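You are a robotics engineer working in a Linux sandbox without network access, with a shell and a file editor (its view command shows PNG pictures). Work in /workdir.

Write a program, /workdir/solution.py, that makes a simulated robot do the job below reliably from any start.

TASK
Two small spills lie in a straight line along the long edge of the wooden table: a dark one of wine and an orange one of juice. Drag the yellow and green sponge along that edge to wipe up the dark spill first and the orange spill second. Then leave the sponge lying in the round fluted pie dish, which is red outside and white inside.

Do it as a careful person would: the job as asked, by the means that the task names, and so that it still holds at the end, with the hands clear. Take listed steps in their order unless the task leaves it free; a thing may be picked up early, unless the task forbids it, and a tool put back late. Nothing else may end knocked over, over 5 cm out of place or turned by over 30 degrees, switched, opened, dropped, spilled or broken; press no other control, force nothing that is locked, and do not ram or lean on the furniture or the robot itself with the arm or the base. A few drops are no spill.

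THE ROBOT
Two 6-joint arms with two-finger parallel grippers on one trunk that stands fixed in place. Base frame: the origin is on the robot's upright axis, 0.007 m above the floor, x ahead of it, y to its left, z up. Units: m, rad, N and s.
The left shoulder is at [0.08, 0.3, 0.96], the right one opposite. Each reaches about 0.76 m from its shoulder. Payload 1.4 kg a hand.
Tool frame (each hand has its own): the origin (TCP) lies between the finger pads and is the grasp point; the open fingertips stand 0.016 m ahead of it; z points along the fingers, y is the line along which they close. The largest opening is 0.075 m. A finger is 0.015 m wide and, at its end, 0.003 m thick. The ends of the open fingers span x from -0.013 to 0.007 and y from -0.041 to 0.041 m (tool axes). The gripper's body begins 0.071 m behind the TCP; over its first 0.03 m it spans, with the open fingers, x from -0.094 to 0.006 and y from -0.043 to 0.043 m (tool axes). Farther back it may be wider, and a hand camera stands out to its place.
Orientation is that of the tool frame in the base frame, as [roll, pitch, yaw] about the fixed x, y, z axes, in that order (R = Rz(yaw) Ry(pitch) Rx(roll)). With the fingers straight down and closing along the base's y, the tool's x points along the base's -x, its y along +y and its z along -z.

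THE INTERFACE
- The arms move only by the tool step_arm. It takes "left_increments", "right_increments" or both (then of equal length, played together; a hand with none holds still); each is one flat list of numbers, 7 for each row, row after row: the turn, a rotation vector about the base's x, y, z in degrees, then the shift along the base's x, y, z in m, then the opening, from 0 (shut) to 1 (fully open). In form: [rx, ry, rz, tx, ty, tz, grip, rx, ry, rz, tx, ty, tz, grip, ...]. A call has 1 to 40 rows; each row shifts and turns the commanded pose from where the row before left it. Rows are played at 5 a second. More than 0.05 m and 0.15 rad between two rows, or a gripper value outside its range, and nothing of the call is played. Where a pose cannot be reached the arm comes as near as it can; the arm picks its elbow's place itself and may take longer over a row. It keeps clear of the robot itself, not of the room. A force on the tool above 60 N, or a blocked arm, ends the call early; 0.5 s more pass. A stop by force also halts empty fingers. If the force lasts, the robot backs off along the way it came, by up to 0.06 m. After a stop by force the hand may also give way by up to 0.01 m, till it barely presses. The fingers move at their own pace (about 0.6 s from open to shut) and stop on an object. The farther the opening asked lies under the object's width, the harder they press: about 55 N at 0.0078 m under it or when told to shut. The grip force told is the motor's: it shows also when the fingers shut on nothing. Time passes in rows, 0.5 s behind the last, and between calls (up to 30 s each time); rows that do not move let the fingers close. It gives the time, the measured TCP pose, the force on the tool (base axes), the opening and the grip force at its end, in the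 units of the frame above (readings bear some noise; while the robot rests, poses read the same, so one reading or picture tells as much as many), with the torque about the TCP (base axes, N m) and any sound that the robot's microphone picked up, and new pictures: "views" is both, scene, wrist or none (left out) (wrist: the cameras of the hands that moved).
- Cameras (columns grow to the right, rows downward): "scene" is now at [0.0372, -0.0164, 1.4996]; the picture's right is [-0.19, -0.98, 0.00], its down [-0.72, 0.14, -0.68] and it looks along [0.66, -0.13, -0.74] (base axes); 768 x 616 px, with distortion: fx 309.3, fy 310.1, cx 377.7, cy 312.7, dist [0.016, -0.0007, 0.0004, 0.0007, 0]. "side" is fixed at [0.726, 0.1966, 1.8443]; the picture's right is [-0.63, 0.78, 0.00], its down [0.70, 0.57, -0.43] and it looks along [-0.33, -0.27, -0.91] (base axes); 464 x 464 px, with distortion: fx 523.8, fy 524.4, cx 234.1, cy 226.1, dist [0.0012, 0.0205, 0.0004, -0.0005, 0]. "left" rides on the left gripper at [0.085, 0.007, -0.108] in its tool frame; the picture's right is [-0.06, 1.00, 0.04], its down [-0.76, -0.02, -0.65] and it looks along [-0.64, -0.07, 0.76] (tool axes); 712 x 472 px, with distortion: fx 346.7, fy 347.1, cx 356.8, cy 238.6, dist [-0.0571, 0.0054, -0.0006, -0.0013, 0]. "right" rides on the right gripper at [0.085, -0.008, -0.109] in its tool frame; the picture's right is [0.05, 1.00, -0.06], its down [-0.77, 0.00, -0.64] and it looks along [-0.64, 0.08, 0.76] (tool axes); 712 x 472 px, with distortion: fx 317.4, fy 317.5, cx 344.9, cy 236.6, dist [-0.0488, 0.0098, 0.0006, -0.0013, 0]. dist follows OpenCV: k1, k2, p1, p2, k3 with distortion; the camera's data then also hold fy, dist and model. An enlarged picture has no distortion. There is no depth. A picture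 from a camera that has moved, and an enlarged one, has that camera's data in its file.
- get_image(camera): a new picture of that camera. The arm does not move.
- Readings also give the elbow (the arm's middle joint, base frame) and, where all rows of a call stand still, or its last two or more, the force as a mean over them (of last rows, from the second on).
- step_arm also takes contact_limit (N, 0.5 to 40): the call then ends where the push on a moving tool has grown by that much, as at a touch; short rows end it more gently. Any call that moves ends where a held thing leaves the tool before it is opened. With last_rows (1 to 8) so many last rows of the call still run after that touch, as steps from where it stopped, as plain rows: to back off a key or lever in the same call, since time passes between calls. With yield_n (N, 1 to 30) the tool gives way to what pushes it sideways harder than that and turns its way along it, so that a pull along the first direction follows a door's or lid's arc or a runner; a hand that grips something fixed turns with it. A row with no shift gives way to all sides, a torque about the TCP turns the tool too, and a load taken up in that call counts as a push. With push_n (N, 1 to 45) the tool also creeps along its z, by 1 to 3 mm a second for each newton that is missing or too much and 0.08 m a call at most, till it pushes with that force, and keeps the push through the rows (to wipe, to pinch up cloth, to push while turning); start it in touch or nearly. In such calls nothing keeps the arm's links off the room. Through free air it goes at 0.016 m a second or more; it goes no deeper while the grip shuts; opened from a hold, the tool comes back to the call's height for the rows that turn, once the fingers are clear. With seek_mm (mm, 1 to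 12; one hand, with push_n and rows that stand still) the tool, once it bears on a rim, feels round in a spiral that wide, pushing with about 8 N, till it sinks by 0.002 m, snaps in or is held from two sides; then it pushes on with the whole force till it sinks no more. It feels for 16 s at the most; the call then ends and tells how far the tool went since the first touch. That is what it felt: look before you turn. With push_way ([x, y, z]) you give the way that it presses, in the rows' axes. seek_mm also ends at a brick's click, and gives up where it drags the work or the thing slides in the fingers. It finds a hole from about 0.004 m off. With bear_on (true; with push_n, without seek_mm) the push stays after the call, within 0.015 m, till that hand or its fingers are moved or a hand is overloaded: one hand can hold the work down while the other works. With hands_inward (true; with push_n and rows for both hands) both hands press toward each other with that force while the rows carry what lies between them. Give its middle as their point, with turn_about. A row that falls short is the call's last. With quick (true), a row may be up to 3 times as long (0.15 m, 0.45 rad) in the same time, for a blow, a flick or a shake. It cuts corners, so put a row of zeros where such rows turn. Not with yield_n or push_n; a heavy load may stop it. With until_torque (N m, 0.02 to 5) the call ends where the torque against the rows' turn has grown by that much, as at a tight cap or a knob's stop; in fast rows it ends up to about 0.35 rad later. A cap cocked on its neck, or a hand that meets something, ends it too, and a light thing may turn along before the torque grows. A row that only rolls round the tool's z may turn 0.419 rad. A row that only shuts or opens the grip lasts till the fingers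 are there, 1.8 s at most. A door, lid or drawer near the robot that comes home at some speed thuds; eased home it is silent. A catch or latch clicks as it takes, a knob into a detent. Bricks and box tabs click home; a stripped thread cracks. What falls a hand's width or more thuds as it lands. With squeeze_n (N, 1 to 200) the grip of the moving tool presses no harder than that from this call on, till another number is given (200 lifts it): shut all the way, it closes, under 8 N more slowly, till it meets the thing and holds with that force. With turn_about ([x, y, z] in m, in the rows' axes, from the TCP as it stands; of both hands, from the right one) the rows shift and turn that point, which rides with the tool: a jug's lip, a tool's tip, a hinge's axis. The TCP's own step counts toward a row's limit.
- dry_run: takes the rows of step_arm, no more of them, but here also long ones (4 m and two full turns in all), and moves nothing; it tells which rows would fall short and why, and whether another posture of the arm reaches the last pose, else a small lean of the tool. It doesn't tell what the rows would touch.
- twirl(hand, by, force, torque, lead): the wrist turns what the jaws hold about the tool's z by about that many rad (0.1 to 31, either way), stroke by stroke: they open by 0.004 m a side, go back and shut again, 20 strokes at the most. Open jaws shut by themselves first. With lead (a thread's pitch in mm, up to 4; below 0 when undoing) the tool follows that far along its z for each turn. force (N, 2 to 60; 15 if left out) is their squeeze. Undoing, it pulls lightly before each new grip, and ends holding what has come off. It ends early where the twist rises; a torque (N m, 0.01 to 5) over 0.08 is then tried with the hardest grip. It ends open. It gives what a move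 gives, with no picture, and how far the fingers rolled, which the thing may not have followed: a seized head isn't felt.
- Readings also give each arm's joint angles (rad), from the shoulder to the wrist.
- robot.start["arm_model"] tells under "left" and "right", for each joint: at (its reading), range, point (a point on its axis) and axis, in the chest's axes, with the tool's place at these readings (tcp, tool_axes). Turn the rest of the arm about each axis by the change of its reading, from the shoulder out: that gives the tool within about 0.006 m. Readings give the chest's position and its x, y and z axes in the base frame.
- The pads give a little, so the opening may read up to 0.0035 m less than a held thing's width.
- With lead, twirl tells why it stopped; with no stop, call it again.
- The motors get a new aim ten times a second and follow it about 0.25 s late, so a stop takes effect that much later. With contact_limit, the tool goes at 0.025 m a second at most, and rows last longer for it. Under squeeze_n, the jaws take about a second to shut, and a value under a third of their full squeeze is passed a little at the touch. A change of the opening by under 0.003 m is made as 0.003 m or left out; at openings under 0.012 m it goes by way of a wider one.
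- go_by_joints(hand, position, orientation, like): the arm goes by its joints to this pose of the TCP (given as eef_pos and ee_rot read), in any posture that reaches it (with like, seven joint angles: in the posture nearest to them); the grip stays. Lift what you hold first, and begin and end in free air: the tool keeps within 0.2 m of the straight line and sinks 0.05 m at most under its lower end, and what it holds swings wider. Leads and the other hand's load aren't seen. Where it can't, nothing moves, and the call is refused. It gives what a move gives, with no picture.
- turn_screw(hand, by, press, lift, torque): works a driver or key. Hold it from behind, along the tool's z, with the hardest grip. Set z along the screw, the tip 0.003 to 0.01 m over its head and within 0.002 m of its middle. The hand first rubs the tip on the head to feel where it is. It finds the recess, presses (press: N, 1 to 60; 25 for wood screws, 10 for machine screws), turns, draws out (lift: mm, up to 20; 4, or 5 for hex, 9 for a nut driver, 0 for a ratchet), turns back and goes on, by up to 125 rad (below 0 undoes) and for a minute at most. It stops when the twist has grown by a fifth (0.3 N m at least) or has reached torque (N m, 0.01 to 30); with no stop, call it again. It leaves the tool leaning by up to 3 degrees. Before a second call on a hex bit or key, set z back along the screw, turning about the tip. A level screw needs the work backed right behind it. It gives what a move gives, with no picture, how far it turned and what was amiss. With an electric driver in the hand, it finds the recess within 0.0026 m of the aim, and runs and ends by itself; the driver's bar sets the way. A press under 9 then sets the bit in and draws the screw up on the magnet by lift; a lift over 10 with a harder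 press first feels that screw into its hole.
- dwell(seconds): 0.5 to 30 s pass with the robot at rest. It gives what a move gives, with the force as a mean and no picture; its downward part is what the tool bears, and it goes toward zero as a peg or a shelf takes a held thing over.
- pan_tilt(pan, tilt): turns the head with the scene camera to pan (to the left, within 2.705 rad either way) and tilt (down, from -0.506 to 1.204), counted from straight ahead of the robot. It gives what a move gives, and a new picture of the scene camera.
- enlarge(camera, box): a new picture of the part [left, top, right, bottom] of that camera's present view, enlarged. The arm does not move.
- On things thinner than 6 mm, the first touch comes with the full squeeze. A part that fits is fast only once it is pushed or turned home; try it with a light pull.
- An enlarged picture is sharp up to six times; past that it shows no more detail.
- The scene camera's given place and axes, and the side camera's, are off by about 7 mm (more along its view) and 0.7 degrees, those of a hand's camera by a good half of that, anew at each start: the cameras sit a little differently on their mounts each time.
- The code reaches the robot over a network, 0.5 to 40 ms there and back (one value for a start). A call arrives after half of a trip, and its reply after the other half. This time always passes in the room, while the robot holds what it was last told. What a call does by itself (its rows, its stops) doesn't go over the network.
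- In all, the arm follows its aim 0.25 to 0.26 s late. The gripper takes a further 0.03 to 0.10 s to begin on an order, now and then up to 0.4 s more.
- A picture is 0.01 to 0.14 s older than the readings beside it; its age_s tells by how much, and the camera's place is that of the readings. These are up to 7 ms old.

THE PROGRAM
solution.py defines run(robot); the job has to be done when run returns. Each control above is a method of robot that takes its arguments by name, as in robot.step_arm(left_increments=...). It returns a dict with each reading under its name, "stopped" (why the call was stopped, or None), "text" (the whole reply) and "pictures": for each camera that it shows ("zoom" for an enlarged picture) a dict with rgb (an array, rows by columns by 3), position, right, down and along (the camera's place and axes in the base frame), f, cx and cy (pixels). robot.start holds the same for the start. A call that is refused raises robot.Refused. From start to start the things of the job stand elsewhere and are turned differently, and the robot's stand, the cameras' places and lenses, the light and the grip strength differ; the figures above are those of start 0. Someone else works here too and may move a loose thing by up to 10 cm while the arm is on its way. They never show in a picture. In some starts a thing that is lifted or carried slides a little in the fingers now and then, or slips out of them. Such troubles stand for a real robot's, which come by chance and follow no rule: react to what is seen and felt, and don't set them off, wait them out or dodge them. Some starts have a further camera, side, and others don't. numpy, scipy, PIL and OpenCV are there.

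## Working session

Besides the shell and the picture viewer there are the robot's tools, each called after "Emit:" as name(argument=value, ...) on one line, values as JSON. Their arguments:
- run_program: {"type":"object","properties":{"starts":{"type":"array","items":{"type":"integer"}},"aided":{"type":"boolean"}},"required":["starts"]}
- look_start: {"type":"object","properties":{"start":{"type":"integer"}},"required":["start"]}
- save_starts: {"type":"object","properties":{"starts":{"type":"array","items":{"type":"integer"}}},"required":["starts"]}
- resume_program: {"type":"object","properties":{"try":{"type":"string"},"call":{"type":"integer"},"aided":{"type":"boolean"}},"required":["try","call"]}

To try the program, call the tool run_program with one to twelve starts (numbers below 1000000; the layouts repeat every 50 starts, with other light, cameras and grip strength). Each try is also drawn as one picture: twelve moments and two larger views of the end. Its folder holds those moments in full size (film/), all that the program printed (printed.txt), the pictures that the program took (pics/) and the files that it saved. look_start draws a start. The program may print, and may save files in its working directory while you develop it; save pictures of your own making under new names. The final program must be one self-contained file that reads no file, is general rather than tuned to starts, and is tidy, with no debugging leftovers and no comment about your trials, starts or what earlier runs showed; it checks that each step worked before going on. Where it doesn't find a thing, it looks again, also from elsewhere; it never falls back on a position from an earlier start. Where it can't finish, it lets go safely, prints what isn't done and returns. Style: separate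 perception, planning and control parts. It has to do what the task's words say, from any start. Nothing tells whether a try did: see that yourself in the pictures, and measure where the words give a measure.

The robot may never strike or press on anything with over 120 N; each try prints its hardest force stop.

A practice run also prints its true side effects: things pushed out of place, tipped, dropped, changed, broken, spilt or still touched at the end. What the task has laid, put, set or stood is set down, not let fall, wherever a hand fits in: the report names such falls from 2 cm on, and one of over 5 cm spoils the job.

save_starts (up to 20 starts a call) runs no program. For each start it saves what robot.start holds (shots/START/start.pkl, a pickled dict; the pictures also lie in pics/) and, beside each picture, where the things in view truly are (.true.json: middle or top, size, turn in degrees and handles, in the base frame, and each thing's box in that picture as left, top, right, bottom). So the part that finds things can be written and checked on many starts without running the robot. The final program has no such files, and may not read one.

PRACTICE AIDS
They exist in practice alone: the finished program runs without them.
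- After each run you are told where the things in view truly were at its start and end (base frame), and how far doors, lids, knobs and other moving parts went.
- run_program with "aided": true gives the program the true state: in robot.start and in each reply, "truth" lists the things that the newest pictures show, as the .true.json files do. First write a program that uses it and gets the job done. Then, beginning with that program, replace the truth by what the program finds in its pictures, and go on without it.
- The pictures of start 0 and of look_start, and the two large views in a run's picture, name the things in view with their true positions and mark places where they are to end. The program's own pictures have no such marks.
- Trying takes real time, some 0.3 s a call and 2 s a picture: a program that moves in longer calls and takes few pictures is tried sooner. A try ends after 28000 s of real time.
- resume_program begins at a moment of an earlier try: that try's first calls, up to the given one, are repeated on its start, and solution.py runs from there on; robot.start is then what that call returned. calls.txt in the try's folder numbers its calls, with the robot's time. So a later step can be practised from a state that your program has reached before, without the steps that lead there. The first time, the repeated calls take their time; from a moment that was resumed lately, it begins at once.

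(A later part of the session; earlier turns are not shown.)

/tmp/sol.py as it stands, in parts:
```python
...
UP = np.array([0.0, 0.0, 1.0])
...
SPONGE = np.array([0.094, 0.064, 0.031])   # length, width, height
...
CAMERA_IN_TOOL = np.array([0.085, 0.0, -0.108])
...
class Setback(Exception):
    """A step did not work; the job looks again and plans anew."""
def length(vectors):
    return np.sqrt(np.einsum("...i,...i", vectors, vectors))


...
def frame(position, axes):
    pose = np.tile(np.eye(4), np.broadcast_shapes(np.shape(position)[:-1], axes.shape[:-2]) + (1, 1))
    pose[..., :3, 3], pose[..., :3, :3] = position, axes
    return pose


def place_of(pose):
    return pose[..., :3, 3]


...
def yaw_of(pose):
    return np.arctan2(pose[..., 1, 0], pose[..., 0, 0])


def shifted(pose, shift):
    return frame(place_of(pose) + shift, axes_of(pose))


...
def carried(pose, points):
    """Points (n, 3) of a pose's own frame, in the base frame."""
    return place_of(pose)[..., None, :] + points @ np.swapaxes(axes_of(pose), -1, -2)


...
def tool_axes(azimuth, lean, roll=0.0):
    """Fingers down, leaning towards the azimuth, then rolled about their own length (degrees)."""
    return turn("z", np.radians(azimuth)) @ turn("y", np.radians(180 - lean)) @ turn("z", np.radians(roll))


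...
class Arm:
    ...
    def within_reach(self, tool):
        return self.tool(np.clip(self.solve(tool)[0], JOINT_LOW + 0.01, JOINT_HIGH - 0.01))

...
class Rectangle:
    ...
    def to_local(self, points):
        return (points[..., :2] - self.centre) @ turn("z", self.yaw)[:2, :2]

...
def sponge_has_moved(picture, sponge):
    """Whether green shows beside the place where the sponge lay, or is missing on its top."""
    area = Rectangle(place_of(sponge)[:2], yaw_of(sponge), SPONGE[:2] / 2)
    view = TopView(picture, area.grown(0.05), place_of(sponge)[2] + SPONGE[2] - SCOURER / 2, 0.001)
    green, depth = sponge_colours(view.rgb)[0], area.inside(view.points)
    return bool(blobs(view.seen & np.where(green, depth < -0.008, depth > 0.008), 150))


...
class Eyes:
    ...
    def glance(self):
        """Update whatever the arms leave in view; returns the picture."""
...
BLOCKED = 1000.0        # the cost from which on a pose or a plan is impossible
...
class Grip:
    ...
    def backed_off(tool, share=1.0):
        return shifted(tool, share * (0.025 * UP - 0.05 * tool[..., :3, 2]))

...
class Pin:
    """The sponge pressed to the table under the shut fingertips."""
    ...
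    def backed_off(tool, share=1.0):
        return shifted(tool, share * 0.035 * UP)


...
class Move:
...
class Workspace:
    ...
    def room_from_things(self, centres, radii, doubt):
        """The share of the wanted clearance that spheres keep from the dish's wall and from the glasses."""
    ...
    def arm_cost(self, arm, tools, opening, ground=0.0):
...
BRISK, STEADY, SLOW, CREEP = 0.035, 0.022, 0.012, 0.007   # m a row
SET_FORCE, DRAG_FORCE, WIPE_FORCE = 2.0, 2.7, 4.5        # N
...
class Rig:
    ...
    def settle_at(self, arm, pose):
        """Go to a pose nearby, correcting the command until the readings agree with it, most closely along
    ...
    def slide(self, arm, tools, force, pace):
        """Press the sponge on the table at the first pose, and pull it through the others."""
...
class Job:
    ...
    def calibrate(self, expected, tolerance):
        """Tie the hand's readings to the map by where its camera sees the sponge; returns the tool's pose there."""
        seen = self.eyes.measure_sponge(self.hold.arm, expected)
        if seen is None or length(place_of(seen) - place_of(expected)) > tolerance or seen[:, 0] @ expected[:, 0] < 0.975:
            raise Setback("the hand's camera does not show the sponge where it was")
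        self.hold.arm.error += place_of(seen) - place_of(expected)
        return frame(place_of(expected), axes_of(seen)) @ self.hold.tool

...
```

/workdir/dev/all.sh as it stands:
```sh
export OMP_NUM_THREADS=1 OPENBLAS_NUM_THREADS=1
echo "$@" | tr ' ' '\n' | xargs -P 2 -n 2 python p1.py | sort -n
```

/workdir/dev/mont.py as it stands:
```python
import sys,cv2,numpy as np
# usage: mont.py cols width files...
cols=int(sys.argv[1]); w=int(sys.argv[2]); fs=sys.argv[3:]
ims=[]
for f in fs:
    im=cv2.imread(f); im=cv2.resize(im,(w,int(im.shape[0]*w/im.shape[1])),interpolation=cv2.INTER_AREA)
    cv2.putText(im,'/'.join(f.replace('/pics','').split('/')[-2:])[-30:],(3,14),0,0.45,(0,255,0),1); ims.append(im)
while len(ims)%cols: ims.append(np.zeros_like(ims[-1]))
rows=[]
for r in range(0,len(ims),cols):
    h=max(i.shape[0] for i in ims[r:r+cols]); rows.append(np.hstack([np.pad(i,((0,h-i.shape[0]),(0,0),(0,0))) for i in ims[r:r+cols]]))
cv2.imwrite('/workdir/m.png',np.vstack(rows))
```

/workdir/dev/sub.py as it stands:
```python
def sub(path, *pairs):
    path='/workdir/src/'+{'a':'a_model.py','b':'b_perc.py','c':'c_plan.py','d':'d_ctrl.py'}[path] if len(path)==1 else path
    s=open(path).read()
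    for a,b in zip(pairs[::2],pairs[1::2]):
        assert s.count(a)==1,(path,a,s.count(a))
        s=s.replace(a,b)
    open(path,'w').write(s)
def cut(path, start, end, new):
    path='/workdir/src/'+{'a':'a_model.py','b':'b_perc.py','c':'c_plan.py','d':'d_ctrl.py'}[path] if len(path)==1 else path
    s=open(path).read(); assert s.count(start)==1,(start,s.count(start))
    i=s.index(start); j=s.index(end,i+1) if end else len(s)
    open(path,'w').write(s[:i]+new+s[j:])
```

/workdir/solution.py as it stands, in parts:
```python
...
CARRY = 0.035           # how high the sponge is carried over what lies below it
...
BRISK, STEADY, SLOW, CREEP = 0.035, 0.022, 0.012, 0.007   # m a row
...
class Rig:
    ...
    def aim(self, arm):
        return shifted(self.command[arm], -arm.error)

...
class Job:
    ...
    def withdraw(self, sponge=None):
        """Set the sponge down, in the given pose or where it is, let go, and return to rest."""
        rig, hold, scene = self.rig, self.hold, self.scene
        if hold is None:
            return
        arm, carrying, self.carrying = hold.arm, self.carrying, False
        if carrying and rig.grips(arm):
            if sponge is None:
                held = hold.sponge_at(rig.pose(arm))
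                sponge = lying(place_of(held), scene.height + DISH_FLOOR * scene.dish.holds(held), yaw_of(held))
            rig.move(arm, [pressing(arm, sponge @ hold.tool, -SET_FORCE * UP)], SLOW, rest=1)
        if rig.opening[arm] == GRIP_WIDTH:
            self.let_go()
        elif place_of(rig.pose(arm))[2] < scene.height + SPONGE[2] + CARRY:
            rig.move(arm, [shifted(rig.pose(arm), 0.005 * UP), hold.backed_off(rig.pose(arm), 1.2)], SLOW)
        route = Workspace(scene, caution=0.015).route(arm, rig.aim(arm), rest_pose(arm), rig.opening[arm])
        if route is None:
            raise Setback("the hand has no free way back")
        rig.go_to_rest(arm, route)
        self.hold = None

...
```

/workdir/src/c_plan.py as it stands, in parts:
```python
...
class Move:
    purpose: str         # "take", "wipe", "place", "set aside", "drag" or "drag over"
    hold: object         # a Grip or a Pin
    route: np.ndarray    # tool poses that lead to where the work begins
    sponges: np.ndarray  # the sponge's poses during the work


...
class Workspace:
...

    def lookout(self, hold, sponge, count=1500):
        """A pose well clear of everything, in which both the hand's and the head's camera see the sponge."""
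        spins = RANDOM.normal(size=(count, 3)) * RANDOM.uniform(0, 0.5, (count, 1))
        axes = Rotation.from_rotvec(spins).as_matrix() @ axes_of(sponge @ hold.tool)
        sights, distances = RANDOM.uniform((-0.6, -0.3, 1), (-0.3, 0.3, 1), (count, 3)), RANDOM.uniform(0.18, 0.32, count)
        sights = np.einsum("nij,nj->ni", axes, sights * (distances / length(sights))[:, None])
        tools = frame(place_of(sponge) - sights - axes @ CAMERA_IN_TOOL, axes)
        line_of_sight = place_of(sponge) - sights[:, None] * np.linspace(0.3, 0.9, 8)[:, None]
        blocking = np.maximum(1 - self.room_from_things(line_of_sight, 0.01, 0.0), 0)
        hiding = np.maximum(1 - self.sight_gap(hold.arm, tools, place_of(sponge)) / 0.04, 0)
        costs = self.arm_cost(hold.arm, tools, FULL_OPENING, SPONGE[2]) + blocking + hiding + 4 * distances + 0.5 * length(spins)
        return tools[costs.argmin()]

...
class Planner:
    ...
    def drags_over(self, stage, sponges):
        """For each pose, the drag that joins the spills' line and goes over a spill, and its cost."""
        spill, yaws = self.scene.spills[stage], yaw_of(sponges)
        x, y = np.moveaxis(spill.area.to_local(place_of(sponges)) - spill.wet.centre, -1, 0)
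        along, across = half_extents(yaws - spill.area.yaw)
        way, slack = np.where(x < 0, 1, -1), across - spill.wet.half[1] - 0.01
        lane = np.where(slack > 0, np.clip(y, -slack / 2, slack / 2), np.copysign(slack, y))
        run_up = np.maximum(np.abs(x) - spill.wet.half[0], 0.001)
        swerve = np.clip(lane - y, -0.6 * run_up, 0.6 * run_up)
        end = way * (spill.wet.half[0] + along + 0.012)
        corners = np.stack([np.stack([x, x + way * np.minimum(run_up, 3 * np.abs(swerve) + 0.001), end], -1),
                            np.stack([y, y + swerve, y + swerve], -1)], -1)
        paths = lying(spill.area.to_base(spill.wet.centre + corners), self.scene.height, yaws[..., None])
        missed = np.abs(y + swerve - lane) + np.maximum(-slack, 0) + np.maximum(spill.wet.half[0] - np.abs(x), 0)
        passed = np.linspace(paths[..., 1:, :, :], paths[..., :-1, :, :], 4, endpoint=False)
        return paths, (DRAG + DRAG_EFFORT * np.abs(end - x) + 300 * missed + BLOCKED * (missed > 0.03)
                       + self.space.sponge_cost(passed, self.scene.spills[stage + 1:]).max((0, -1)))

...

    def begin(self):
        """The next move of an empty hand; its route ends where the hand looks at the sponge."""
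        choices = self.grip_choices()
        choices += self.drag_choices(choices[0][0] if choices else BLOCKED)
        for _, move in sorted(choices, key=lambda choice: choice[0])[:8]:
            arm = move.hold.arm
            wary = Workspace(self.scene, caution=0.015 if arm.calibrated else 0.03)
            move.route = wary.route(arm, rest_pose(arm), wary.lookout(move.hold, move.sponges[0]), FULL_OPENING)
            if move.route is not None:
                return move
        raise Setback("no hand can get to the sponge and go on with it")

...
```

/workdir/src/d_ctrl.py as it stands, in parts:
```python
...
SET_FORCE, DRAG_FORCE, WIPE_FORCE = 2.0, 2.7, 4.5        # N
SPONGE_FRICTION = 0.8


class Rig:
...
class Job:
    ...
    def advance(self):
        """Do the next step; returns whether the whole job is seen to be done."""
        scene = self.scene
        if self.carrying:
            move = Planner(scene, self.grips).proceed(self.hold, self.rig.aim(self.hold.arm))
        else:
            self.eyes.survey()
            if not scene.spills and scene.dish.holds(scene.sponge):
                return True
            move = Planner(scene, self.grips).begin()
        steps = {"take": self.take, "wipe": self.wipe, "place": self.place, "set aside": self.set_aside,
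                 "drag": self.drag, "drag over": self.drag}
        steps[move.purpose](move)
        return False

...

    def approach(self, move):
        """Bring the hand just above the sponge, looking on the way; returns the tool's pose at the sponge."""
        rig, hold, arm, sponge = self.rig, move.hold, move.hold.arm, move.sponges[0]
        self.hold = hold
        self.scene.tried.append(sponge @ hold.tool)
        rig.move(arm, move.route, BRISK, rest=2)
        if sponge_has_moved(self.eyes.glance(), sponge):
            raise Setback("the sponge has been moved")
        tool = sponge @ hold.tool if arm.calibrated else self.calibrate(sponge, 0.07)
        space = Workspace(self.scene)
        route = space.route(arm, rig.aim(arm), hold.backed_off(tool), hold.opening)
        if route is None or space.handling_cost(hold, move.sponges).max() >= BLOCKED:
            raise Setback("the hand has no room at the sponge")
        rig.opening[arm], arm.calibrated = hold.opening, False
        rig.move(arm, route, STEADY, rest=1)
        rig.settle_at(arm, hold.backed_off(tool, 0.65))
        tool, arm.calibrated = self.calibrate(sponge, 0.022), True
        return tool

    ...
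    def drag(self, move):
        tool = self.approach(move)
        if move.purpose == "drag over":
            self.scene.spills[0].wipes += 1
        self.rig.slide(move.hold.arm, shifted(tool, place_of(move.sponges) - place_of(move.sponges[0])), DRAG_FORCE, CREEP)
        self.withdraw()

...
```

```bash
cd /workdir && head -20 runs/034_start68/log.txt | cut -c1-250; echo; grep -v "^    t=" runs/034_start18/log.txt | head -60 | cut -c1-220; cat dev/p6.py; F=($(ls runs/034_start68/pics/*zoom.png)); G=($(ls runs/034_start18/pics/*zoom.png)); python dev/mont.py 2 800 ${F[0]} ${G[0]}
```

```text
  pic0 get_image left truth [0.824, -0.159, 0.92] 52 top 0.936 NEW pie dish [0.815, 0.118, 0.928] NEW wine glass [0.612, 0.353, 0.956] NEW wine glass [0.738, -0.257, 0.956] 
    t=3.3 left at [0.202 0.502 1.059] err [-2. -3. -1.] rot [-0.   0.5  0.1] F [1.4, 0.7, 0.5] w 0.075 0.1
  pic1 get_image right truth [0.824, -0.159, 0.92] 52 top 0.936 
    t=7.3 right at [ 0.202 -0.503  1.055] err [-1.  1. -5.] rot [0.3 0.8 0.3] F [-0.1, 1.8, -2.8] w 0.075 0.1
  pic2 get_image scene truth [0.824, -0.159, 0.92] 52 top 0.936 
  pic3 enlarge scene truth [0.824, -0.159, 0.92] 52 top 0.936 
  scene sponge (0.835,-0.165,0.900,53) dish [0.824 0.114] 0.12 glasses [ 0.753 -0.265] [0.612 0.344] wine [ 0.593 -0.03 ] wet [0. 0.] [36. 32.] juice [0.591 0.128] wet [0. 0.] [32. 31.]
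Setback: no hand can get to the sponge and go on with it.
  pic4 enlarge scene truth [0.824, -0.159, 0.92] 52 top 0.936 
  spill visible True wine [ 0.593 -0.03 ] wet [0. 0.] [36. 32.] juice [0.591 0.128] wet [0. 0.] [32. 31.]
  scene sponge (0.835,-0.165,0.900,53) dish [0.824 0.114] 0.12 glasses [ 0.753 -0.265] [0.612 0.344] wine [ 0.593 -0.03 ] wet [0. 0.] [36. 32.] juice [0.591 0.128] wet [0. 0.] [32. 31.]
Setback: no hand can get to the sponge and go on with it.
  pic5 enlarge scene truth [0.824, -0.159, 0.92] 52 top 0.936 
  spill visible True wine [ 0.593 -0.03 ] wet [0. 0.] [36. 32.] juice [0.591 0.128] wet [0. 0.] [32. 31.]
  scene sponge (0.835,-0.165,0.900,53) dish [0.824 0.114] 0.12 glasses [ 0.753 -0.265] [0.612 0.344] wine [ 0.593 -0.03 ] wet [0. 0.] [36. 32.] juice [0.591 0.128] wet [0. 0.] [32. 31.]
Setback: no hand can get to the sponge and go on with it.
  pic6 enlarge scene truth [0.824, -0.159, 0.92] 52 top 0.936 
  spill visible True wine [ 0.593 -0.03 ] wet [0. 0.] [36. 32.] juice [0.591 0.128] wet [0. 0.] [32. 31.]
  scene sponge (0.835,-0.165,0.900,53) dish [0.824 0.114] 0.12 glasses [ 0.753 -0.265] [0.612 0.344] wine [ 0.593 -0.03 ] wet [0. 0.] [36. 32.] juice [0.591 0.128] wet [0. 0.] [32. 31.]
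Setback: no hand can get to the sponge and go on with it.

  pic0 get_image left truth [0.824, -0.159, 0.92] 52 top 0.936 NEW pie dish [0.815, 0.118, 0.928] NEW wine glass [0.612, 0.353, 0.956] NEW wine glass [0.738, -0.257, 0.956] 
  pic1 get_image right truth [0.824, -0.159, 0.92] 52 top 0.936 
  pic2 get_image scene truth [0.824, -0.159, 0.92] 52 top 0.936 
  pic3 enlarge scene truth [0.824, -0.159, 0.92] 52 top 0.936 
  scene sponge (0.829,-0.170,0.900,52) dish [0.82  0.109] 0.121 glasses [ 0.743 -0.268] [0.608 0.342] wine [ 0.583 -0.034] wet [0. 0.] [37. 29.] juice [0.587 0.125] wet [0. 0.] [32. 29.]
drag Rpin(-25,80,76) (0.829,-0.170,0.900,52) (0.814,-0.174,0.900,52) (0.800,-0.178,0.900,52) via (0.203,-0.505,1.060,125) (0.203,-0.505,1.060,125) (0.713,-0.085,1.017,65)
  pic4 enlarge scene truth [0.824, -0.159, 0.92] 52 top 0.936 
  scene sponge (0.829,-0.170,0.900,52) dish [0.82  0.108] 0.121 glasses [0.608 0.342] [ 0.747 -0.27 ] wine [ 0.583 -0.034] wet [0. 0.] [37. 29.] juice [0.587 0.125] wet [0. 0.] [32. 29.]
  pic5 get_image right truth [0.824, -0.159, 0.92] 52 top 0.936 
  measured (0.819,-0.160,0.923,52) expected (0.829,-0.170,0.900,52) error so far [0. 0. 0.]
  pic6 get_image right truth [0.824, -0.159, 0.92] 52 top 0.936 
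  measured (0.832,-0.171,0.896,52) expected (0.829,-0.170,0.900,52) error so far [-0.01   0.01   0.023]
  pic7 enlarge scene truth [0.814, -0.158, 0.92] 64 top 0.936 
  spill visible True wine [ 0.583 -0.034] wet [0. 0.] [37. 29.] juice [0.587 0.125] wet [0. 0.] [32. 29.]
  scene sponge (0.818,-0.168,0.900,64) dish [0.82  0.109] 0.121 glasses [ 0.743 -0.268] [0.608 0.342] wine [ 0.583 -0.034] wet [0. 0.] [37. 29.] juice [0.587 0.125] wet [0. 0.] [32. 29.]
drag Rpin(-20,80,76) (0.818,-0.168,0.900,64) (0.815,-0.154,0.900,64) (0.811,-0.139,0.900,64) via (0.211,-0.514,1.041,125) (0.211,-0.514,1.041,125) (0.672,-0.197,1.019,119)
  pic8 enlarge scene truth [0.814, -0.158, 0.92] 64 top 0.936 
  scene sponge (0.818,-0.168,0.900,64) dish [0.82  0.109] 0.121 glasses [0.608 0.342] [ 0.743 -0.268] wine [ 0.583 -0.034] wet [0. 0.] [37. 29.] juice [0.587 0.125] wet [0. 0.] [32. 29.]
  pic9 get_image right truth [0.814, -0.158, 0.92] 64 top 0.936 
  measured (0.818,-0.169,0.900,65) expected (0.818,-0.168,0.900,64) error so far [-0.007  0.009  0.019]
  pic10 enlarge scene truth [0.816, -0.146, 0.92] 69 top 0.936 
  spill visible True wine [ 0.583 -0.034] wet [0. 0.] [37. 29.] juice [0.587 0.125] wet [0. 0.] [32. 29.]
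  scene sponge (0.821,-0.156,0.900,69) dish [0.82  0.109] 0.121 glasses [ 0.743 -0.268] [0.608 0.342] wine [ 0.583 -0.034] wet [0. 0.] [37. 29.] juice [0.587 0.125] wet [0. 0.] [32. 29.]
drag Rpin(-20,77,92) (0.821,-0.156,0.900,69) (0.808,-0.164,0.900,69) (0.795,-0.171,0.900,69) via (0.211,-0.513,1.041,125) (0.211,-0.513,1.041,125) (0.696,-0.091,1.010,62)
  pic11 enlarge scene truth [0.816, -0.146, 0.92] 69 top 0.936 
  scene sponge (0.821,-0.156,0.900,69) dish [0.82  0.108] 0.121 glasses [ 0.745 -0.27 ] [0.608 0.342] wine [ 0.583 -0.034] wet [0. 0.] [37. 29.] juice [0.587 0.125] wet [0. 0.] [32. 29.]
  pic12 get_image right truth [0.816, -0.146, 0.92] 69 top 0.936 
  measured (0.822,-0.155,0.900,68) expected (0.821,-0.156,0.900,69) error so far [-0.008  0.009  0.019]
  pic13 enlarge scene truth [0.802, -0.151, 0.92] 76 top 0.936 
  spill visible True wine [ 0.583 -0.034] wet [0. 0.] [37. 29.] juice [0.587 0.125] wet [0. 0.] [32. 29.]
  scene sponge (0.806,-0.161,0.900,77) dish [0.82  0.109] 0.121 glasses [ 0.741 -0.268] [0.608 0.342] wine [ 0.583 -0.034] wet [0. 0.] [37. 29.] juice [0.587 0.125] wet [0. 0.] [32. 29.]
drag Rpin(-25,77,92) (0.806,-0.161,0.900,77) (0.778,-0.109,0.900,77) (0.749,-0.056,0.900,77) via (0.210,-0.515,1.041,125) (0.210,-0.515,1.041,125) (0.684,-0.076,1.019,70)
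  pic14 enlarge scene truth [0.802, -0.151, 0.92] 76 top 0.936 
  scene sponge (0.806,-0.161,0.900,77) dish [0.82  0.109] 0.121 glasses [ 0.745 -0.27 ] [0.608 0.342] wine [ 0.583 -0.034] wet [0. 0.] [37. 29.] juice [0.587 0.125] wet [0. 0.] [32. 29.]
  pic15 get_image right truth [0.802, -0.151, 0.92] 76 top 0.936 
  measured (0.807,-0.162,0.900,76) expected (0.806,-0.161,0.900,77) error so far [-0.007  0.01   0.019]
  pic16 enlarge scene truth [0.754, -0.059, 0.92] 74 top 0.936 
  spill visible True wine [ 0.583 -0.034] wet [0. 0.] [37. 29.] juice [0.587 0.125] wet [0. 0.] [32. 29.]
  scene sponge (0.757,-0.069,0.900,74) dish [0.82  0.109] 0.121 glasses [ 0.745 -0.268] [0.608 0.342] wine [ 0.583 -0.034] wet [0. 0.] [37. 29.] juice [0.587 0.125] wet [0. 0.] [32. 29.]
drag Rpin(10,73,92) (0.757,-0.069,0.900,74) (0.663,-0.091,0.900,74) (0.568,-0.113,0.900,74) via (0.210,-0.514,1.041,125) (0.210,-0.514,1.041,125) (0.621,-0.095,1.017,100)
  pic17 enlarge scene truth [0.754, -0.059, 0.92] 74 top 0.936 
  scene sponge (0.757,-0.069,0.900,74) dish [0.82  0.109] 0.121 glasses [0.608 0.342] [ 0.745 -0.268] wine [ 0.583 -0.034] wet [0. 0.] [37. 29.] juice [0.587 0.125] wet [0. 0.] [32. 29.]
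  pic18 get_image right truth [0.754, -0.059, 0.92] 74 top 0.936 
  measured (0.758,-0.070,0.899,74) expected (0.757,-0.069,0.900,74) error so far [-0.006  0.009  0.019]
  pic19 enlarge scene truth [0.572, -0.106, 0.92] 73 top 0.936 
  spill visible True wine [ 0.583 -0.034] wet [0. 0.] [37. 29.] juice [0.587 0.125] wet [0. 0.] [32. 29.]
  scene sponge (0.574,-0.114,0.900,73) dish [0.82  0.109] 0.121 glasses [ 0.745 -0.268] [0.608 0.342] wine [ 0.583 -0.034] wet [0. 0.] [37. 29.] juice [0.587 0.125] wet [0. 0.] [32. 29.]
take Rgrip42/20 (0.574,-0.114,0.900,73) via (0.209,-0.512,1.042,125) (0.209,-0.512,1.042,125) (0.529,-0.176,0.971,74)
  pic20 enlarge scene truth [0.572, -0.106, 0.92] 73 top 0.936 
  scene sponge (0.574,-0.114,0.900,73) dish [0.82  0.109] 0.12 glasses [0.608 0.342] [ 0.745 -0.268] wine [ 0.583 -0.034] wet [0. 0.] [37. 29.] juice [0.587 0.125] wet [0. 0.] [32. 29.]
  pic21 get_image right truth [0.572, -0.106, 0.92] 73 top 0.936 
  measured (0.577,-0.110,0.891,71) expected (0.574,-0.114,0.900,73) error so far [-0.006  0.008  0.018]
  pic22 get_image right truth [0.572, -0.106, 0.92] 73 top 0.936 
  measured (0.573,-0.114,0.900,71) expected (0.574,-0.114,0.900,73) error so far [-0.002  0.012  0.009]
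wipe Rgrip42/20 (0.588,-0.194,0.900,44) (0.591,0.008,0.900,44) (0.575,0.008,0.900,44) (0.573,-0.104,0.900,44) via (0.567,-0.133,0.960,71) (0.567,-0.133,0.960,71) (0.573,-0.208,0.960,44)
  pic23 enlarge scene truth [0.571, -0.156, 0.943] 41 top 0.963 
  scene sponge (0.574,-0.114,0.900,73) dish [0.82  0.109] 0.12 glasses [0.608 0.342] [ 0.745 -0.268] wine [ 0.583 -0.034] wet [0. 0.] [37. 29.] juice [0.587 0.125] wet [0. 0.] [32. 29.]
The wine is wiped up.
  spill visible True juice [0.587 0.125] wet [0. 0.] [32. 29.]
set aside Rgrip42/20 (0.570,0.007,0.900,0) via (0.560,-0.181,0.960,39) (0.560,-0.181,0.960,39) (0.550,0.007,0.960,0)
from common import *
for n,d in dataset([int(a) for a in sys.argv[1:]]):
    t=truth(d); J=Job(FakeRobot(d)); J.eyes.survey(); sc=J.scene
    for arm in J.rig.arms: arm.error+=at_height(t['sponge'][0],t['z'])-place_of(sc.sponge)
    import cProfile,pstats
    pr=cProfile.Profile(); pr.enable()
    P=Planner(sc,J.grips); sponge=sc.sponge
    try: P.begin()
    except Setback as e: print(e)
    pr.disable(); pstats.Stats(pr).sort_stats('cumtime').print_stats(22)
    paths,costs,_=P.drag_paths()
    for i in range(24):
        path=paths[i]; o=[]
        for lever,_ in LEVERS:
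            places = place_of(np.r_[path[:1], between(path[:2], path[1:], 5).reshape(-1, 4, 4), Pin.backed_off(path[::2])])
            dp=drag_points(sponge, place_of(path[-1] - path[0]), lever); places+=dp
            o+=[dp[:2],P.space.pin_costs(arm,places[None,:1]).min().round(1),P.space.pin_costs(arm,places[None]).min().round(1)]
        print(i*15,costs[i].round(1),*o)
```

View /workdir/m.png

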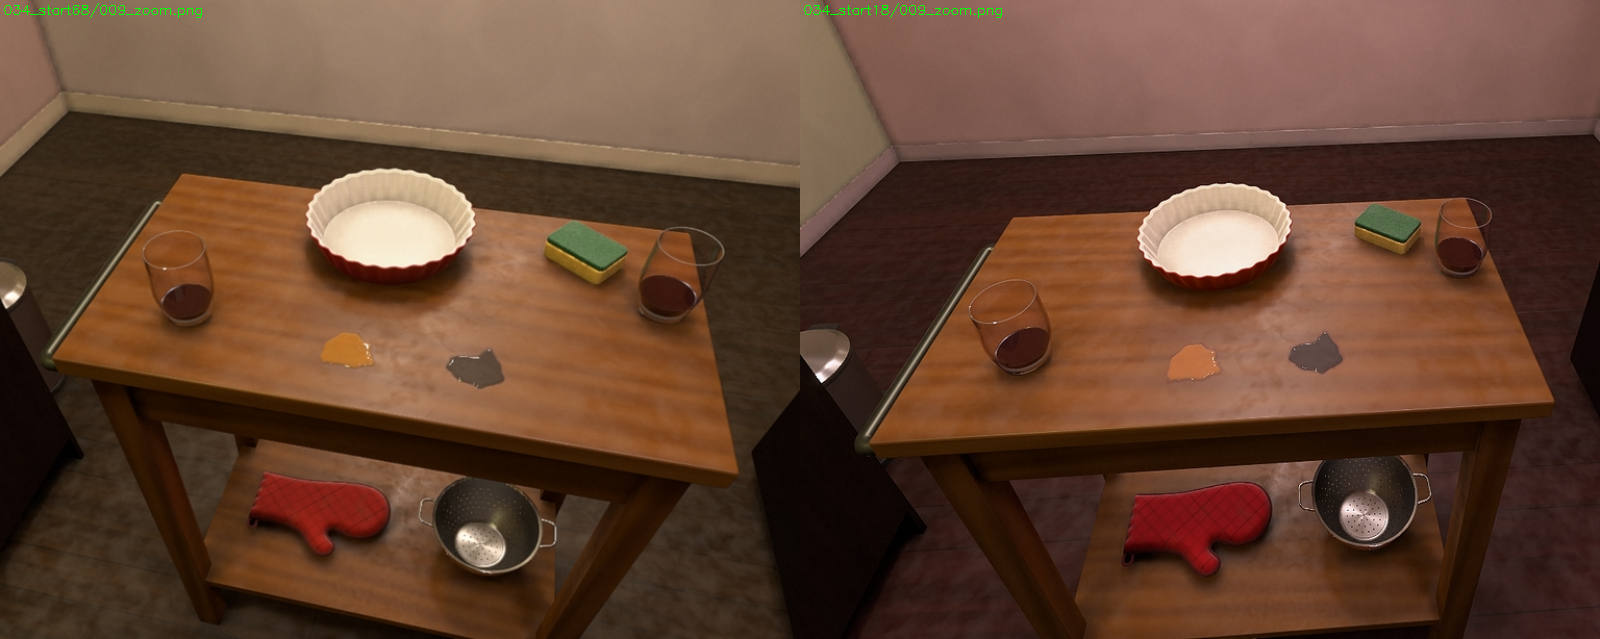

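```bash
cd /workdir && rm -rf src_old && cp -r src src_old && cd dev && python - <<'E'
from sub import *
sub('c',
'''    def lookout(self, hold, sponge, count=1500):''',
'''    def obstruction(self, tools, sponge):
        """How far dish and glasses get in the way of the hand camera's view of the sponge."""
        sights = carried(tools, CAMERA_IN_TOOL[None]) - place_of(sponge)
        points = place_of(sponge) + sights * np.linspace(0.3, 0.9, 12)[:, None]
        return np.maximum(1 - self.room_from_things(points, 0.0, 0.0), 0)

    def close_lookout(self, hold, tool, sponge):
        """The last pose on the hand's way to the sponge from which its camera has a free view."""
        shares = np.linspace(0.65, 1.85, 7)
        tools = hold.backed_off(tool, shares[:, None])
        blocked = self.arm_cost(hold.arm, hold.arm.within_reach(tools), hold.opening) >= BLOCKED
        return tools[(shares + 3 * self.obstruction(tools, sponge) + BLOCKED * blocked).argmin()]

    def lookout(self, hold, sponge, count=1500):''',
'''        line_of_sight = place_of(sponge) - sights[:, None] * np.linspace(0.3, 0.9, 8)[:, None]
        blocking = np.maximum(1 - self.room_from_things(line_of_sight, 0.01, 0.0), 0)
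''','''        blocking = self.obstruction(tools, sponge)
''',
'''        end = way * (spill.wet.half[0] + along + 0.012)
''','''        # The sponge has to end where it does not hide the spill's place from the head camera.
        shade = SPONGE[2] * spill.area.to_local(self.scene.eye)[0] / (self.scene.eye[2] - self.scene.height)
        end = way * (spill.wet.half[0] + along + 0.012 + np.maximum(way * shade, 0))
''',
'''    def begin(self):''','''    def measuring_move(self):
        """The map may put the sponge a little too far away; the nearer hand's camera can tell."""
        sponge = self.scene.sponge
        arm = min(self.arms, key=lambda arm: length(place_of(sponge) - arm.base))
        x, y, _ = place_of(sponge) - arm.base
        axes = tool_axes(np.degrees(np.arctan2(y, x) - yaw_of(sponge)), 70, 88)
        return Move("measure", Pin(arm, frame(SPONGE[2] * UP, axes)), None, sponge[None])

    def begin(self):''',
'''        for _, move in sorted(choices, key=lambda choice: choice[0])[:8]:
''','''        choices.sort(key=lambda choice: choice[0])
        for move in [move for _, move in choices[:8]] + [self.measuring_move()]:
''',
'''"no hand can get to the sponge and go on with it"''','''"no hand has a free way towards the sponge"''',
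'''"drag" or "drag over"''','''"drag", "drag over" or "measure"''')
sub('d',
'''SPONGE_FRICTION = 0.8
''','''SPONGE_FRICTION = 0.8
DRAG_LAG = 0.008   # how far a dragged sponge stays behind its command
''',
'''"drag over": self.drag}''','''"drag over": self.drag, "measure": self.measure}''',
'''    def approach(self, move):
        """Bring the hand just above the sponge, looking on the way; returns the tool's pose at the sponge."""
        rig, hold, arm, sponge = self.rig, move.hold, move.hold.arm, move.sponges[0]
        self.hold = hold
        self.scene.tried.append(sponge @ hold.tool)
        rig.move(arm, move.route, BRISK, rest=2)
        if sponge_has_moved(self.eyes.glance(), sponge):
            raise Setback("the sponge has been moved")
''','''    def go_to_lookout(self, move):
        self.hold = move.hold
        self.rig.move(move.hold.arm, move.route, BRISK, rest=2)
        if sponge_has_moved(self.eyes.glance(), move.sponges[0]):
            raise Setback("the sponge has been moved")

    def measure(self, move):
        self.go_to_lookout(move)
        self.calibrate(move.sponges[0], 0.07)
        raise Setback("the sponge seems to be out of reach")

    def approach(self, move):
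        """Bring the hand just above the sponge, looking on the way; returns the tool's pose at the sponge."""
        rig, hold, arm, sponge = self.rig, move.hold, move.hold.arm, move.sponges[0]
        self.scene.tried.append(sponge @ hold.tool)
        self.go_to_lookout(move)
''',
'''        rig.settle_at(arm, hold.backed_off(tool, 0.65))
''','''        rig.settle_at(arm, space.close_lookout(hold, tool, sponge))
''',
'''        self.rig.slide(move.hold.arm, shifted(tool, place_of(move.sponges) - place_of(move.sponges[0])), DRAG_FORCE, CREEP)
''','''        shifts = place_of(move.sponges) - place_of(move.sponges[0])
        shifts[-1] *= 1 + DRAG_LAG / length(shifts[-1])
        self.rig.slide(move.hold.arm, shifted(tool, shifts), DRAG_FORCE, CREEP)
''')
E
cd .. && grep -v "^    t=" runs/034_start27/log.txt | cut -c1-200 | grep -n -B12 "Setback" | head -40; grep -B32 "did not get down" runs/034_start27/log.txt | head -36 | cut -c1-200
```

```text
11-  pic6 get_image right truth [0.639, -0.201, 0.919] 6 top 0.934 
12-  measured (0.648,-0.208,0.897,1) expected (0.647,-0.207,0.900,6) error so far [-0.016  0.011  0.011]
13-  pic7 enlarge scene truth [0.661, -0.188, 0.919] 3 top 0.934 
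14-  spill visible True wine [ 0.428 -0.044] wet [0. 0.] [33. 32.] juice [0.442 0.112] wet [0. 0.] [35. 30.]
15-  scene sponge (0.670,-0.195,0.900,3) dish [0.656 0.081] 0.119 glasses [ 0.551 -0.266] [0.49  0.345] wine [ 0.428 -0.044] wet [0. 0.] [33. 32.] juice [0.442 0.112] wet [0. 0.] [35. 30.]
16-take Rgrip35/20 (0.670,-0.195,0.900,3) via (0.487,-0.152,1.043,176) (0.487,-0.152,1.043,176) (0.530,-0.134,1.024,1)
17-  pic8 enlarge scene truth [0.661, -0.188, 0.919] 3 top 0.934 
18-  scene sponge (0.670,-0.195,0.900,3) dish [0.656 0.081] 0.119 glasses [0.49  0.345] [ 0.552 -0.272] wine [ 0.428 -0.044] wet [0. 0.] [33. 32.] juice [0.442 0.112] wet [0. 0.] [35. 30.]
19-  pic9 get_image right truth [0.661, -0.188, 0.919] 3 top 0.934 
20-  measured (0.679,-0.192,0.908,178) expected (0.670,-0.195,0.900,3) error so far [-0.014  0.01   0.008]
21-  pic10 get_image right truth [0.661, -0.188, 0.919] 3 top 0.934 
22-  measured (0.673,-0.189,0.903,178) expected (0.670,-0.195,0.900,3) error so far [-0.005  0.013  0.015]
23:Setback: the fingers did not get down beside the sponge.
    t=25.9 right at [ 0.636 -0.198  0.937] err [ 0. -3. 14.] rot [-0.5 -1.2 -0.8] F [1.6, 1.1, 2.0] w 0.0 35.2
    t=27.7 right at [ 0.636 -0.199  0.973] err [-0. -1. -7.] rot [-0.5  0.7 -0.1] F [-9.5, -7.1, -1.6] w 0.0 35.6
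    t=31.8 right at [ 0.219 -0.513  1.052] err [ 1.  2. -1.] rot [-0.1 -0.2 -0.1] F [-1.3, 4.3, -5.0] w 0.0 35.4
  pic7 enlarge scene truth [0.661, -0.188, 0.919] 3 top 0.934 
  spill visible True wine [ 0.428 -0.044] wet [0. 0.] [33. 32.] juice [0.442 0.112] wet [0. 0.] [35. 30.]
  scene sponge (0.670,-0.195,0.900,3) dish [0.656 0.081] 0.119 glasses [ 0.551 -0.266] [0.49  0.345] wine [ 0.428 -0.044] wet [0. 0.] [33. 32.] juice [0.442 0.112] wet [0. 0.] [35. 30.]
take Rgrip35/20 (0.670,-0.195,0.900,3) via (0.487,-0.152,1.043,176) (0.487,-0.152,1.043,176) (0.530,-0.134,1.024,1)
    t=41.6 right at [ 0.528 -0.132  1.027] err [-2.  1.  3.] rot [-0.1 -0.3 -0.3] F [1.8, 1.1, 1.9] w 0.075 0.2
  pic8 enlarge scene truth [0.661, -0.188, 0.919] 3 top 0.934 
  scene sponge (0.670,-0.195,0.900,3) dish [0.656 0.081] 0.119 glasses [0.49  0.345] [ 0.552 -0.272] wine [ 0.428 -0.044] wet [0. 0.] [33. 32.] juice [0.442 0.112] wet [0. 0.] [35. 30.]
    t=43.8 right at [ 0.621 -0.197  0.997] err [-0.  1.  6.] rot [ 0.2 -0.7 -0.3] F [-8.0, -1.1, -2.7] w 0.075 0.2
    t=45.5 right at [ 0.63  -0.196  0.969] err [-1.  2.  8.] rot [ 0.1 -0.5 -0.3] F [0.0, 0.4, 2.4] w 0.075 0.2
  pic9 get_image right truth [0.661, -0.188, 0.919] 3 top 0.934 
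  measured (0.679,-0.192,0.908,178) expected (0.670,-0.195,0.900,3) error so far [-0.014  0.01   0.008]
    t=47.2 right at [ 0.634 -0.197  0.95 ] err [0. 0. 5.] rot [ 0.2 -0.3  0.6] F [-10.0, -2.6, -2.7] w 0.075 0.0
    t=48.2 right at [ 0.633 -0.196  0.947] err [0. 0. 0.] rot [ 0.2 -0.   0.6] F [-2.7, -0.8, -1.5] w 0.075 0.1
    t=49.1 right at [ 0.633 -0.195  0.947] err [ 2.  0. -3.] rot [0.2 0.1 0.6] F [2.5, 0.0, 0.0] w 0.075 0.0
    t=50.0 right at [ 0.632 -0.196  0.947] err [ 2. -0. -6.] rot [0.1 0.4 0.6] F [6.0, 1.0, 0.5] w 0.075 0.1
    t=51.0 right at [ 0.629 -0.196  0.947] err [ 0. -0. -8.] rot [0.1 1.  0.6] F [-3.6, -0.9, -2.2] w 0.075 0.2
    t=52.1 right at [ 0.628 -0.196  0.951] err [ 0. -1. -6.] rot [0.1 0.7 0.5] F [6.2, 0.5, 0.6] w 0.075 0.1
    t=53.0 right at [ 0.628 -0.196  0.954] err [ 0. -1. -3.] rot [0.1 0.5 0.5] F [-2.3, -1.1, -1.6] w 0.075 0.0
    t=54.0 right at [ 0.628 -0.196  0.954] err [ 0. -1. -2.] rot [0.1 0.4 0.5] F [10.6, 2.4, 2.4] w 0.075 0.0
  pic10 get_image right truth [0.661, -0.188, 0.919] 3 top 0.934 
  measured (0.673,-0.189,0.903,178) expected (0.670,-0.195,0.900,3) error so far [-0.005  0.013  0.015]
    t=55.5 right at [ 0.627 -0.197  0.948] err [-1. -1.  3.] rot [0.2 0.1 0.4] F [-10.9, -2.9, -2.9] w 0.075 0.1
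    t=56.7 right at [ 0.628 -0.196  0.948] err [-1. -1.  4.] rot [ 0.3 -0.1  0.4] F [-12.8, -3.1, -2.5] w 0.075 0.1
    t=57.6 right at [ 0.628 -0.196  0.947] err [-1. -1.  6.] rot [ 0.3 -0.2  0.4] F [-9.6, -3.6, -2.8] w 0.075 0.0
    t=58.5 right at [ 0.628 -0.196  0.948] err [-2. -1.  7.] rot [ 0.3 -0.3  0.4] F [-2.2, -1.7, -0.4] w 0.075 0.1
    t=59.5 right at [ 0.629 -0.196  0.946] err [-1. -1.  7.] rot [ 0.3 -0.3  0.4] F [-2.0, -1.7, 0.7] w 0.075 0.1
    t=60.4 right at [ 0.629 -0.196  0.946] err [-1. -1.  7.] rot [ 0.3 -0.3  0.4] F [-1.5, -0.7, 0.6] w 0.075 0.1
    t=61.3 right at [ 0.629 -0.196  0.946] err [-2. -1.  7.] rot [ 0.3 -0.3  0.4] F [-2.9, -1.0, 0.1] w 0.075 0.1
    t=62.3 right at [ 0.63  -0.195  0.945] err [-1. -0.  6.] rot [ 0.3 -0.3  0.4] F [-6.0, -1.7, -0.9] w 0.075 0.1
Setback: the fingers did not get down beside the sponge.
--
  measured (0.416,-0.001,0.899,5) expected (0.418,-0.006,0.900,5) error so far [ 0.005  0.012 -0.001]
    t=145.0 left at [ 0.403 -0.007  0.954] err [ 0. -1.  7.] rot [-0.4 -0.3 -0.2] F [0.0, -1.1, 1.7] w 0.075 0.1
```

```bash
cd /workdir/dev && python - <<'E'
from sub import *
sub('d',
'''        if route is None:
            raise Setback("the hand has no free way back")''','''        if route is None:
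            rig.move(arm, [shifted(rig.aim(arm), CARRY * UP)], SLOW)
            raise Setback("the hand has no free way back")''')
E
bash all.sh 18 30 31 12 | cut -c1-600; cd .. && cat src/*.py dev/trace.py > solution.py
```

```text
12 g2 | Lgrip42/32 0.0 wipe(y60 -0.04) 8.0 aside(0.424,0.089,15) 0.0 | Rgrip42/20 0.0 wipe(y90 -0.04) 0.4 place off0.02 tilt0 0.0 [3.3s]
18 g2 | Rpin(-25,80,76) drag(0.800,-0.178,52) 7.8 | Rpin(-5,80,-76) drag(0.749,-0.086,52) 4.3 | Rpin(-0,68,88) drag(0.569,-0.053,52) 0.2 | Rgrip42/20 0.0 wipe(y120 -0.16) 0.1 aside(0.570,0.007,0) 0.2 | Lgrip42/32 0.0 wipe(y60 -0.16) 0.1 place off0.05 tilt16 7.9 [2.7s]
30 g2 | Lgrip-15/0 0.2 aside(0.380,0.128,90) 0.2 | Lgrip42/32 0.9 wipe(y75 -0.04) 0.9 aside(0.654,0.092,-15) 0.1 | Lpin(-60,62,70) drag(0.697,-0.055,-15) 2.9 | Lpin(-40,73,-92) drag over(0.688,0.052,-15) 6.0 | Lpin(-15,54,-88) drag(0.622,0.119,-15) 0.2 | Lgrip42/20 0.0 place off0.01 tilt0 0.0 [3.6s]
31 g2 | Lgrip25/0 0.1 aside(0.469,0.193,-15) 0.0 | Lgrip42/20 0.0 wipe(y90 -0.08) 0.3 aside(0.625,0.151,-15) 0.0 | Lpin(-30,54,-88) drag(0.669,0.035,-15) 0.0 | Lpin(-45,62,-88) drag over(0.656,0.142,-15) 0.3 | Lgrip42/20 0.2 place off0.01 tilt0 0.0 [3.2s]
```

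Emit:
run_program(starts=[68,80,32,33,34,35,36,37,38,39,0,1], aided=true)

```text
start 68: the program ran to its end; ended at 194 s after 79 calls; force stops 0; side effects: sponge was laid on the spill, not wiped over it; picture: runs/035_start68/film.png
truly, at the start (base frame, m): sponge middle [0.824, -0.159, 0.92]; pie dish middle [0.815, 0.118, 0.928], turned 83.0 degrees; wine glass middle [0.612, 0.353, 0.956], turned 141.0 degrees; wine glass middle [0.738, -0.257, 0.956], turned 136.0 degrees
truly, at the end (base frame, m): sponge middle [0.824, -0.159, 0.92]; pie dish middle [0.815, 0.118, 0.928], turned 83.0 degrees
measure [the sponge seems to be out of reach] Rpin(-25,80,76) [the hand has no room at the sponge] measure [the sponge seems to be out of reach] measure [the sponge seems to be out of reach] measure [the sponge seems to be out of reach] measure [the sponge seems to be out of reach] measure [the sponge seems to be out of reach] measure [the sponge seems to be out of reach] measure [the sponge seems to be out of reach] measure [the sponge seems to be out of reach] measure [the sponge seems to be out of reach] measure [the sponge seems to be out of reach] GIVE UP

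start 80: the program ran to its end; ended at 324 s after 184 calls; force stops 0; side effects: none; picture: runs/035_start80/film.png
truly, at the start (base frame, m): sponge middle [0.427, 0.121, 0.91]; pie dish middle [0.505, -0.082, 0.916], turned 93.0 degrees; wine glass middle [0.471, 0.321, 0.946], turned -60.0 degrees; wine glass middle [0.64, -0.252, 0.946], turned -68.0 degrees
truly, at the end (base frame, m): sponge middle [0.477, -0.056, 0.917]; pie dish middle [0.505, -0.082, 0.916], turned 93.0 degrees; wine glass middle [0.471, 0.321, 0.946], turned -60.0 degrees
Lgrip-15/0 aside Lgrip15/0 aside Lgrip42/20 wipe:wine aside Lgrip42/0 aside Rpin(0,54,70):juice [the hand has no room at the sponge] Lpin(-45,54,70) Lpin(-40,73,-92):juice Lpin(-15,62,-88) Lgrip42/0 place

start 32: the program ran to its end; ended at 122 s after 74 calls; force stops 0; side effects: none; picture: runs/035_start32/film.png
truly, at the start (base frame, m): sponge middle [0.544, -0.053, 0.913]; pie dish middle [0.627, 0.152, 0.918], turned -174.0 degrees; wine glass middle [0.515, 0.328, 0.949], turned 58.0 degrees; wine glass middle [0.586, -0.273, 0.949], turned 70.0 degrees
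truly, at the end (base frame, m): sponge middle [0.59, 0.153, 0.92]; pie dish middle [0.631, 0.151, 0.918], turned -174.0 degrees; wine glass middle [0.515, 0.328, 0.949], turned 58.0 degrees
Rgrip42/20 (stop) wipe:wine wipe:juice aside Lgrip42/0 (stop) place

start 33: the program ran to its end; ended at 118 s after 68 calls; force stops 0; side effects: none; picture: runs/035_start33/film.png
truly, at the start (base frame, m): sponge middle [0.487, -0.127, 0.918]; pie dish middle [0.625, 0.214, 0.923], turned 104.0 degrees; wine glass middle [0.586, -0.198, 0.954], turned 73.0 degrees; wine glass middle [0.535, 0.464, 0.954], turned 83.0 degrees
truly, at the end (base frame, m): sponge middle [0.583, 0.224, 0.925]; pie dish middle [0.625, 0.214, 0.923], turned 104.0 degrees; wine glass middle [0.535, 0.464, 0.954], turned 83.0 degrees
Rgrip42/20 wipe:wine aside Lgrip42/0 wipe:juice place

start 34: the program ran to its end; ended at 118 s after 59 calls; force stops 0; side effects: none; picture: runs/035_start34/film.png
truly, at the start (base frame, m): sponge middle [0.664, -0.088, 0.911]; pie dish middle [0.707, 0.114, 0.918], turned 178.0 degrees; wine glass middle [0.593, 0.418, 0.947], turned 91.0 degrees; wine glass middle [0.666, -0.187, 0.947], turned 100.0 degrees
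truly, at the end (base frame, m): sponge middle [0.694, 0.116, 0.918]; pie dish middle [0.707, 0.114, 0.918], turned 178.0 degrees; wine glass middle [0.593, 0.418, 0.947], turned 91.0 degrees
Rpin(0,62,-88) Lgrip42/20 wipe:wine wipe:juice place (reach)

start 35: the program ran to its end; ended at 133 s after 64 calls; force stops 0; side effects: none; picture: runs/035_start35/film.png
truly, at the start (base frame, m): sponge middle [0.64, -0.093, 0.923]; pie dish middle [0.655, 0.115, 0.93], turned 75.0 degrees; wine glass middle [0.555, 0.352, 0.959], turned 62.0 degrees; wine glass middle [0.593, -0.263, 0.959], turned 66.0 degrees
truly, at the end (base frame, m): sponge middle [0.635, 0.123, 0.93]; pie dish middle [0.655, 0.115, 0.93], turned 75.0 degrees; wine glass middle [0.555, 0.352, 0.959], turned 62.0 degrees
Rpin(0,54,88) Lgrip42/20 wipe:wine wipe:juice wipe:juice place

start 36: the program ran to its end; ended at 113 s after 59 calls; force stops 0; side effects: none; picture: runs/035_start36/film.png
truly, at the start (base frame, m): sponge middle [0.56, 0.018, 0.913]; pie dish middle [0.644, 0.221, 0.92], turned 175.0 degrees; wine glass middle [0.479, 0.473, 0.95], turned 42.0 degrees; wine glass middle [0.669, -0.181, 0.95], turned 145.0 degrees
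truly, at the end (base frame, m): sponge middle [0.598, 0.222, 0.92]; pie dish middle [0.644, 0.221, 0.92], turned 175.0 degrees; wine glass middle [0.479, 0.473, 0.95], turned 42.0 degrees
Lpin(-30,45,88) Lgrip42/0 wipe:wine wipe:juice place

start 37: the program ran to its end; ended at 88 s after 50 calls; force stops 0; side effects: none; picture: runs/035_start37/film.png
truly, at the start (base frame, m): sponge middle [0.577, -0.027, 0.915]; pie dish middle [0.649, 0.169, 0.921], turned 178.0 degrees; wine glass middle [0.535, 0.446, 0.951], turned 62.0 degrees; wine glass middle [0.612, -0.208, 0.951], turned 99.0 degrees
truly, at the end (base frame, m): sponge middle [0.624, 0.177, 0.922]; pie dish middle [0.649, 0.169, 0.921], turned 178.0 degrees; wine glass middle [0.535, 0.446, 0.951], turned 62.0 degrees
Lgrip42/20 wipe:wine wipe:juice place

start 38: the program ran to its end; ended at 87 s after 51 calls; force stops 0; side effects: none; picture: runs/035_start38/film.png
truly, at the start (base frame, m): sponge middle [0.596, -0.25, 0.919]; pie dish middle [0.638, -0.009, 0.926], turned 71.0 degrees; wine glass middle [0.49, 0.145, 0.955], turned 134.0 degrees; wine glass middle [0.551, -0.398, 0.955], turned 90.0 degrees
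truly, at the end (base frame, m): sponge middle [0.613, -0.03, 0.926]; pie dish middle [0.638, -0.009, 0.926], turned 71.0 degrees; wine glass middle [0.551, -0.398, 0.955], turned 90.0 degrees
Rgrip42/0 (stop) wipe:wine (stop) wipe:juice (stop) place

start 39: the program ran to its end; ended at 127 s after 62 calls; force stops 0; side effects: none; picture: runs/035_start39/film.png
truly, at the start (base frame, m): sponge middle [0.599, -0.068, 0.912]; pie dish middle [0.589, 0.247, 0.919], turned -16.0 degrees; wine glass middle [0.494, 0.432, 0.948], turned 139.0 degrees; wine glass middle [0.649, -0.167, 0.948], turned 97.0 degrees
truly, at the end (base frame, m): sponge middle [0.586, 0.247, 0.919]; pie dish middle [0.589, 0.247, 0.919], turned -16.0 degrees; wine glass middle [0.494, 0.432, 0.948], turned 139.0 degrees
Lgrip42/32 wipe:wine wipe:juice wipe:juice wipe:juice place

start 0: the program ran to its end; ended at 116 s after 70 calls; force stops 0; side effects: none; picture: runs/035_start0/film.png
truly, at the start (base frame, m): sponge middle [0.485, -0.246, 0.909]; pie dish middle [0.677, 0.079, 0.914], turned 1.0 degrees; wine glass middle [0.582, 0.276, 0.945], turned 144.0 degrees; wine glass middle [0.603, -0.287, 0.945], turned 68.0 degrees
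truly, at the end (base frame, m): sponge middle [0.623, 0.091, 0.916]; pie dish middle [0.677, 0.079, 0.914], turned 1.0 degrees
Rgrip-30/20 wipe:wine aside Lgrip42/0 wipe:juice place

start 1: the program ran to its end; ended at 119 s after 68 calls; force stops 0; side effects: none; picture: runs/035_start1/film.png
truly, at the start (base frame, m): sponge middle [0.545, -0.092, 0.923]; pie dish middle [0.646, 0.168, 0.931], turned -70.0 degrees; wine glass middle [0.444, 0.395, 0.959], turned 83.0 degrees; wine glass middle [0.617, -0.205, 0.959], turned 110.0 degrees
truly, at the end (base frame, m): sponge middle [0.614, 0.181, 0.931]; pie dish middle [0.646, 0.168, 0.931], turned -70.0 degrees; wine glass middle [0.444, 0.395, 0.959], turned 83.0 degrees
Rgrip42/0 wipe:wine aside Lgrip42/0 wipe:juice place
```

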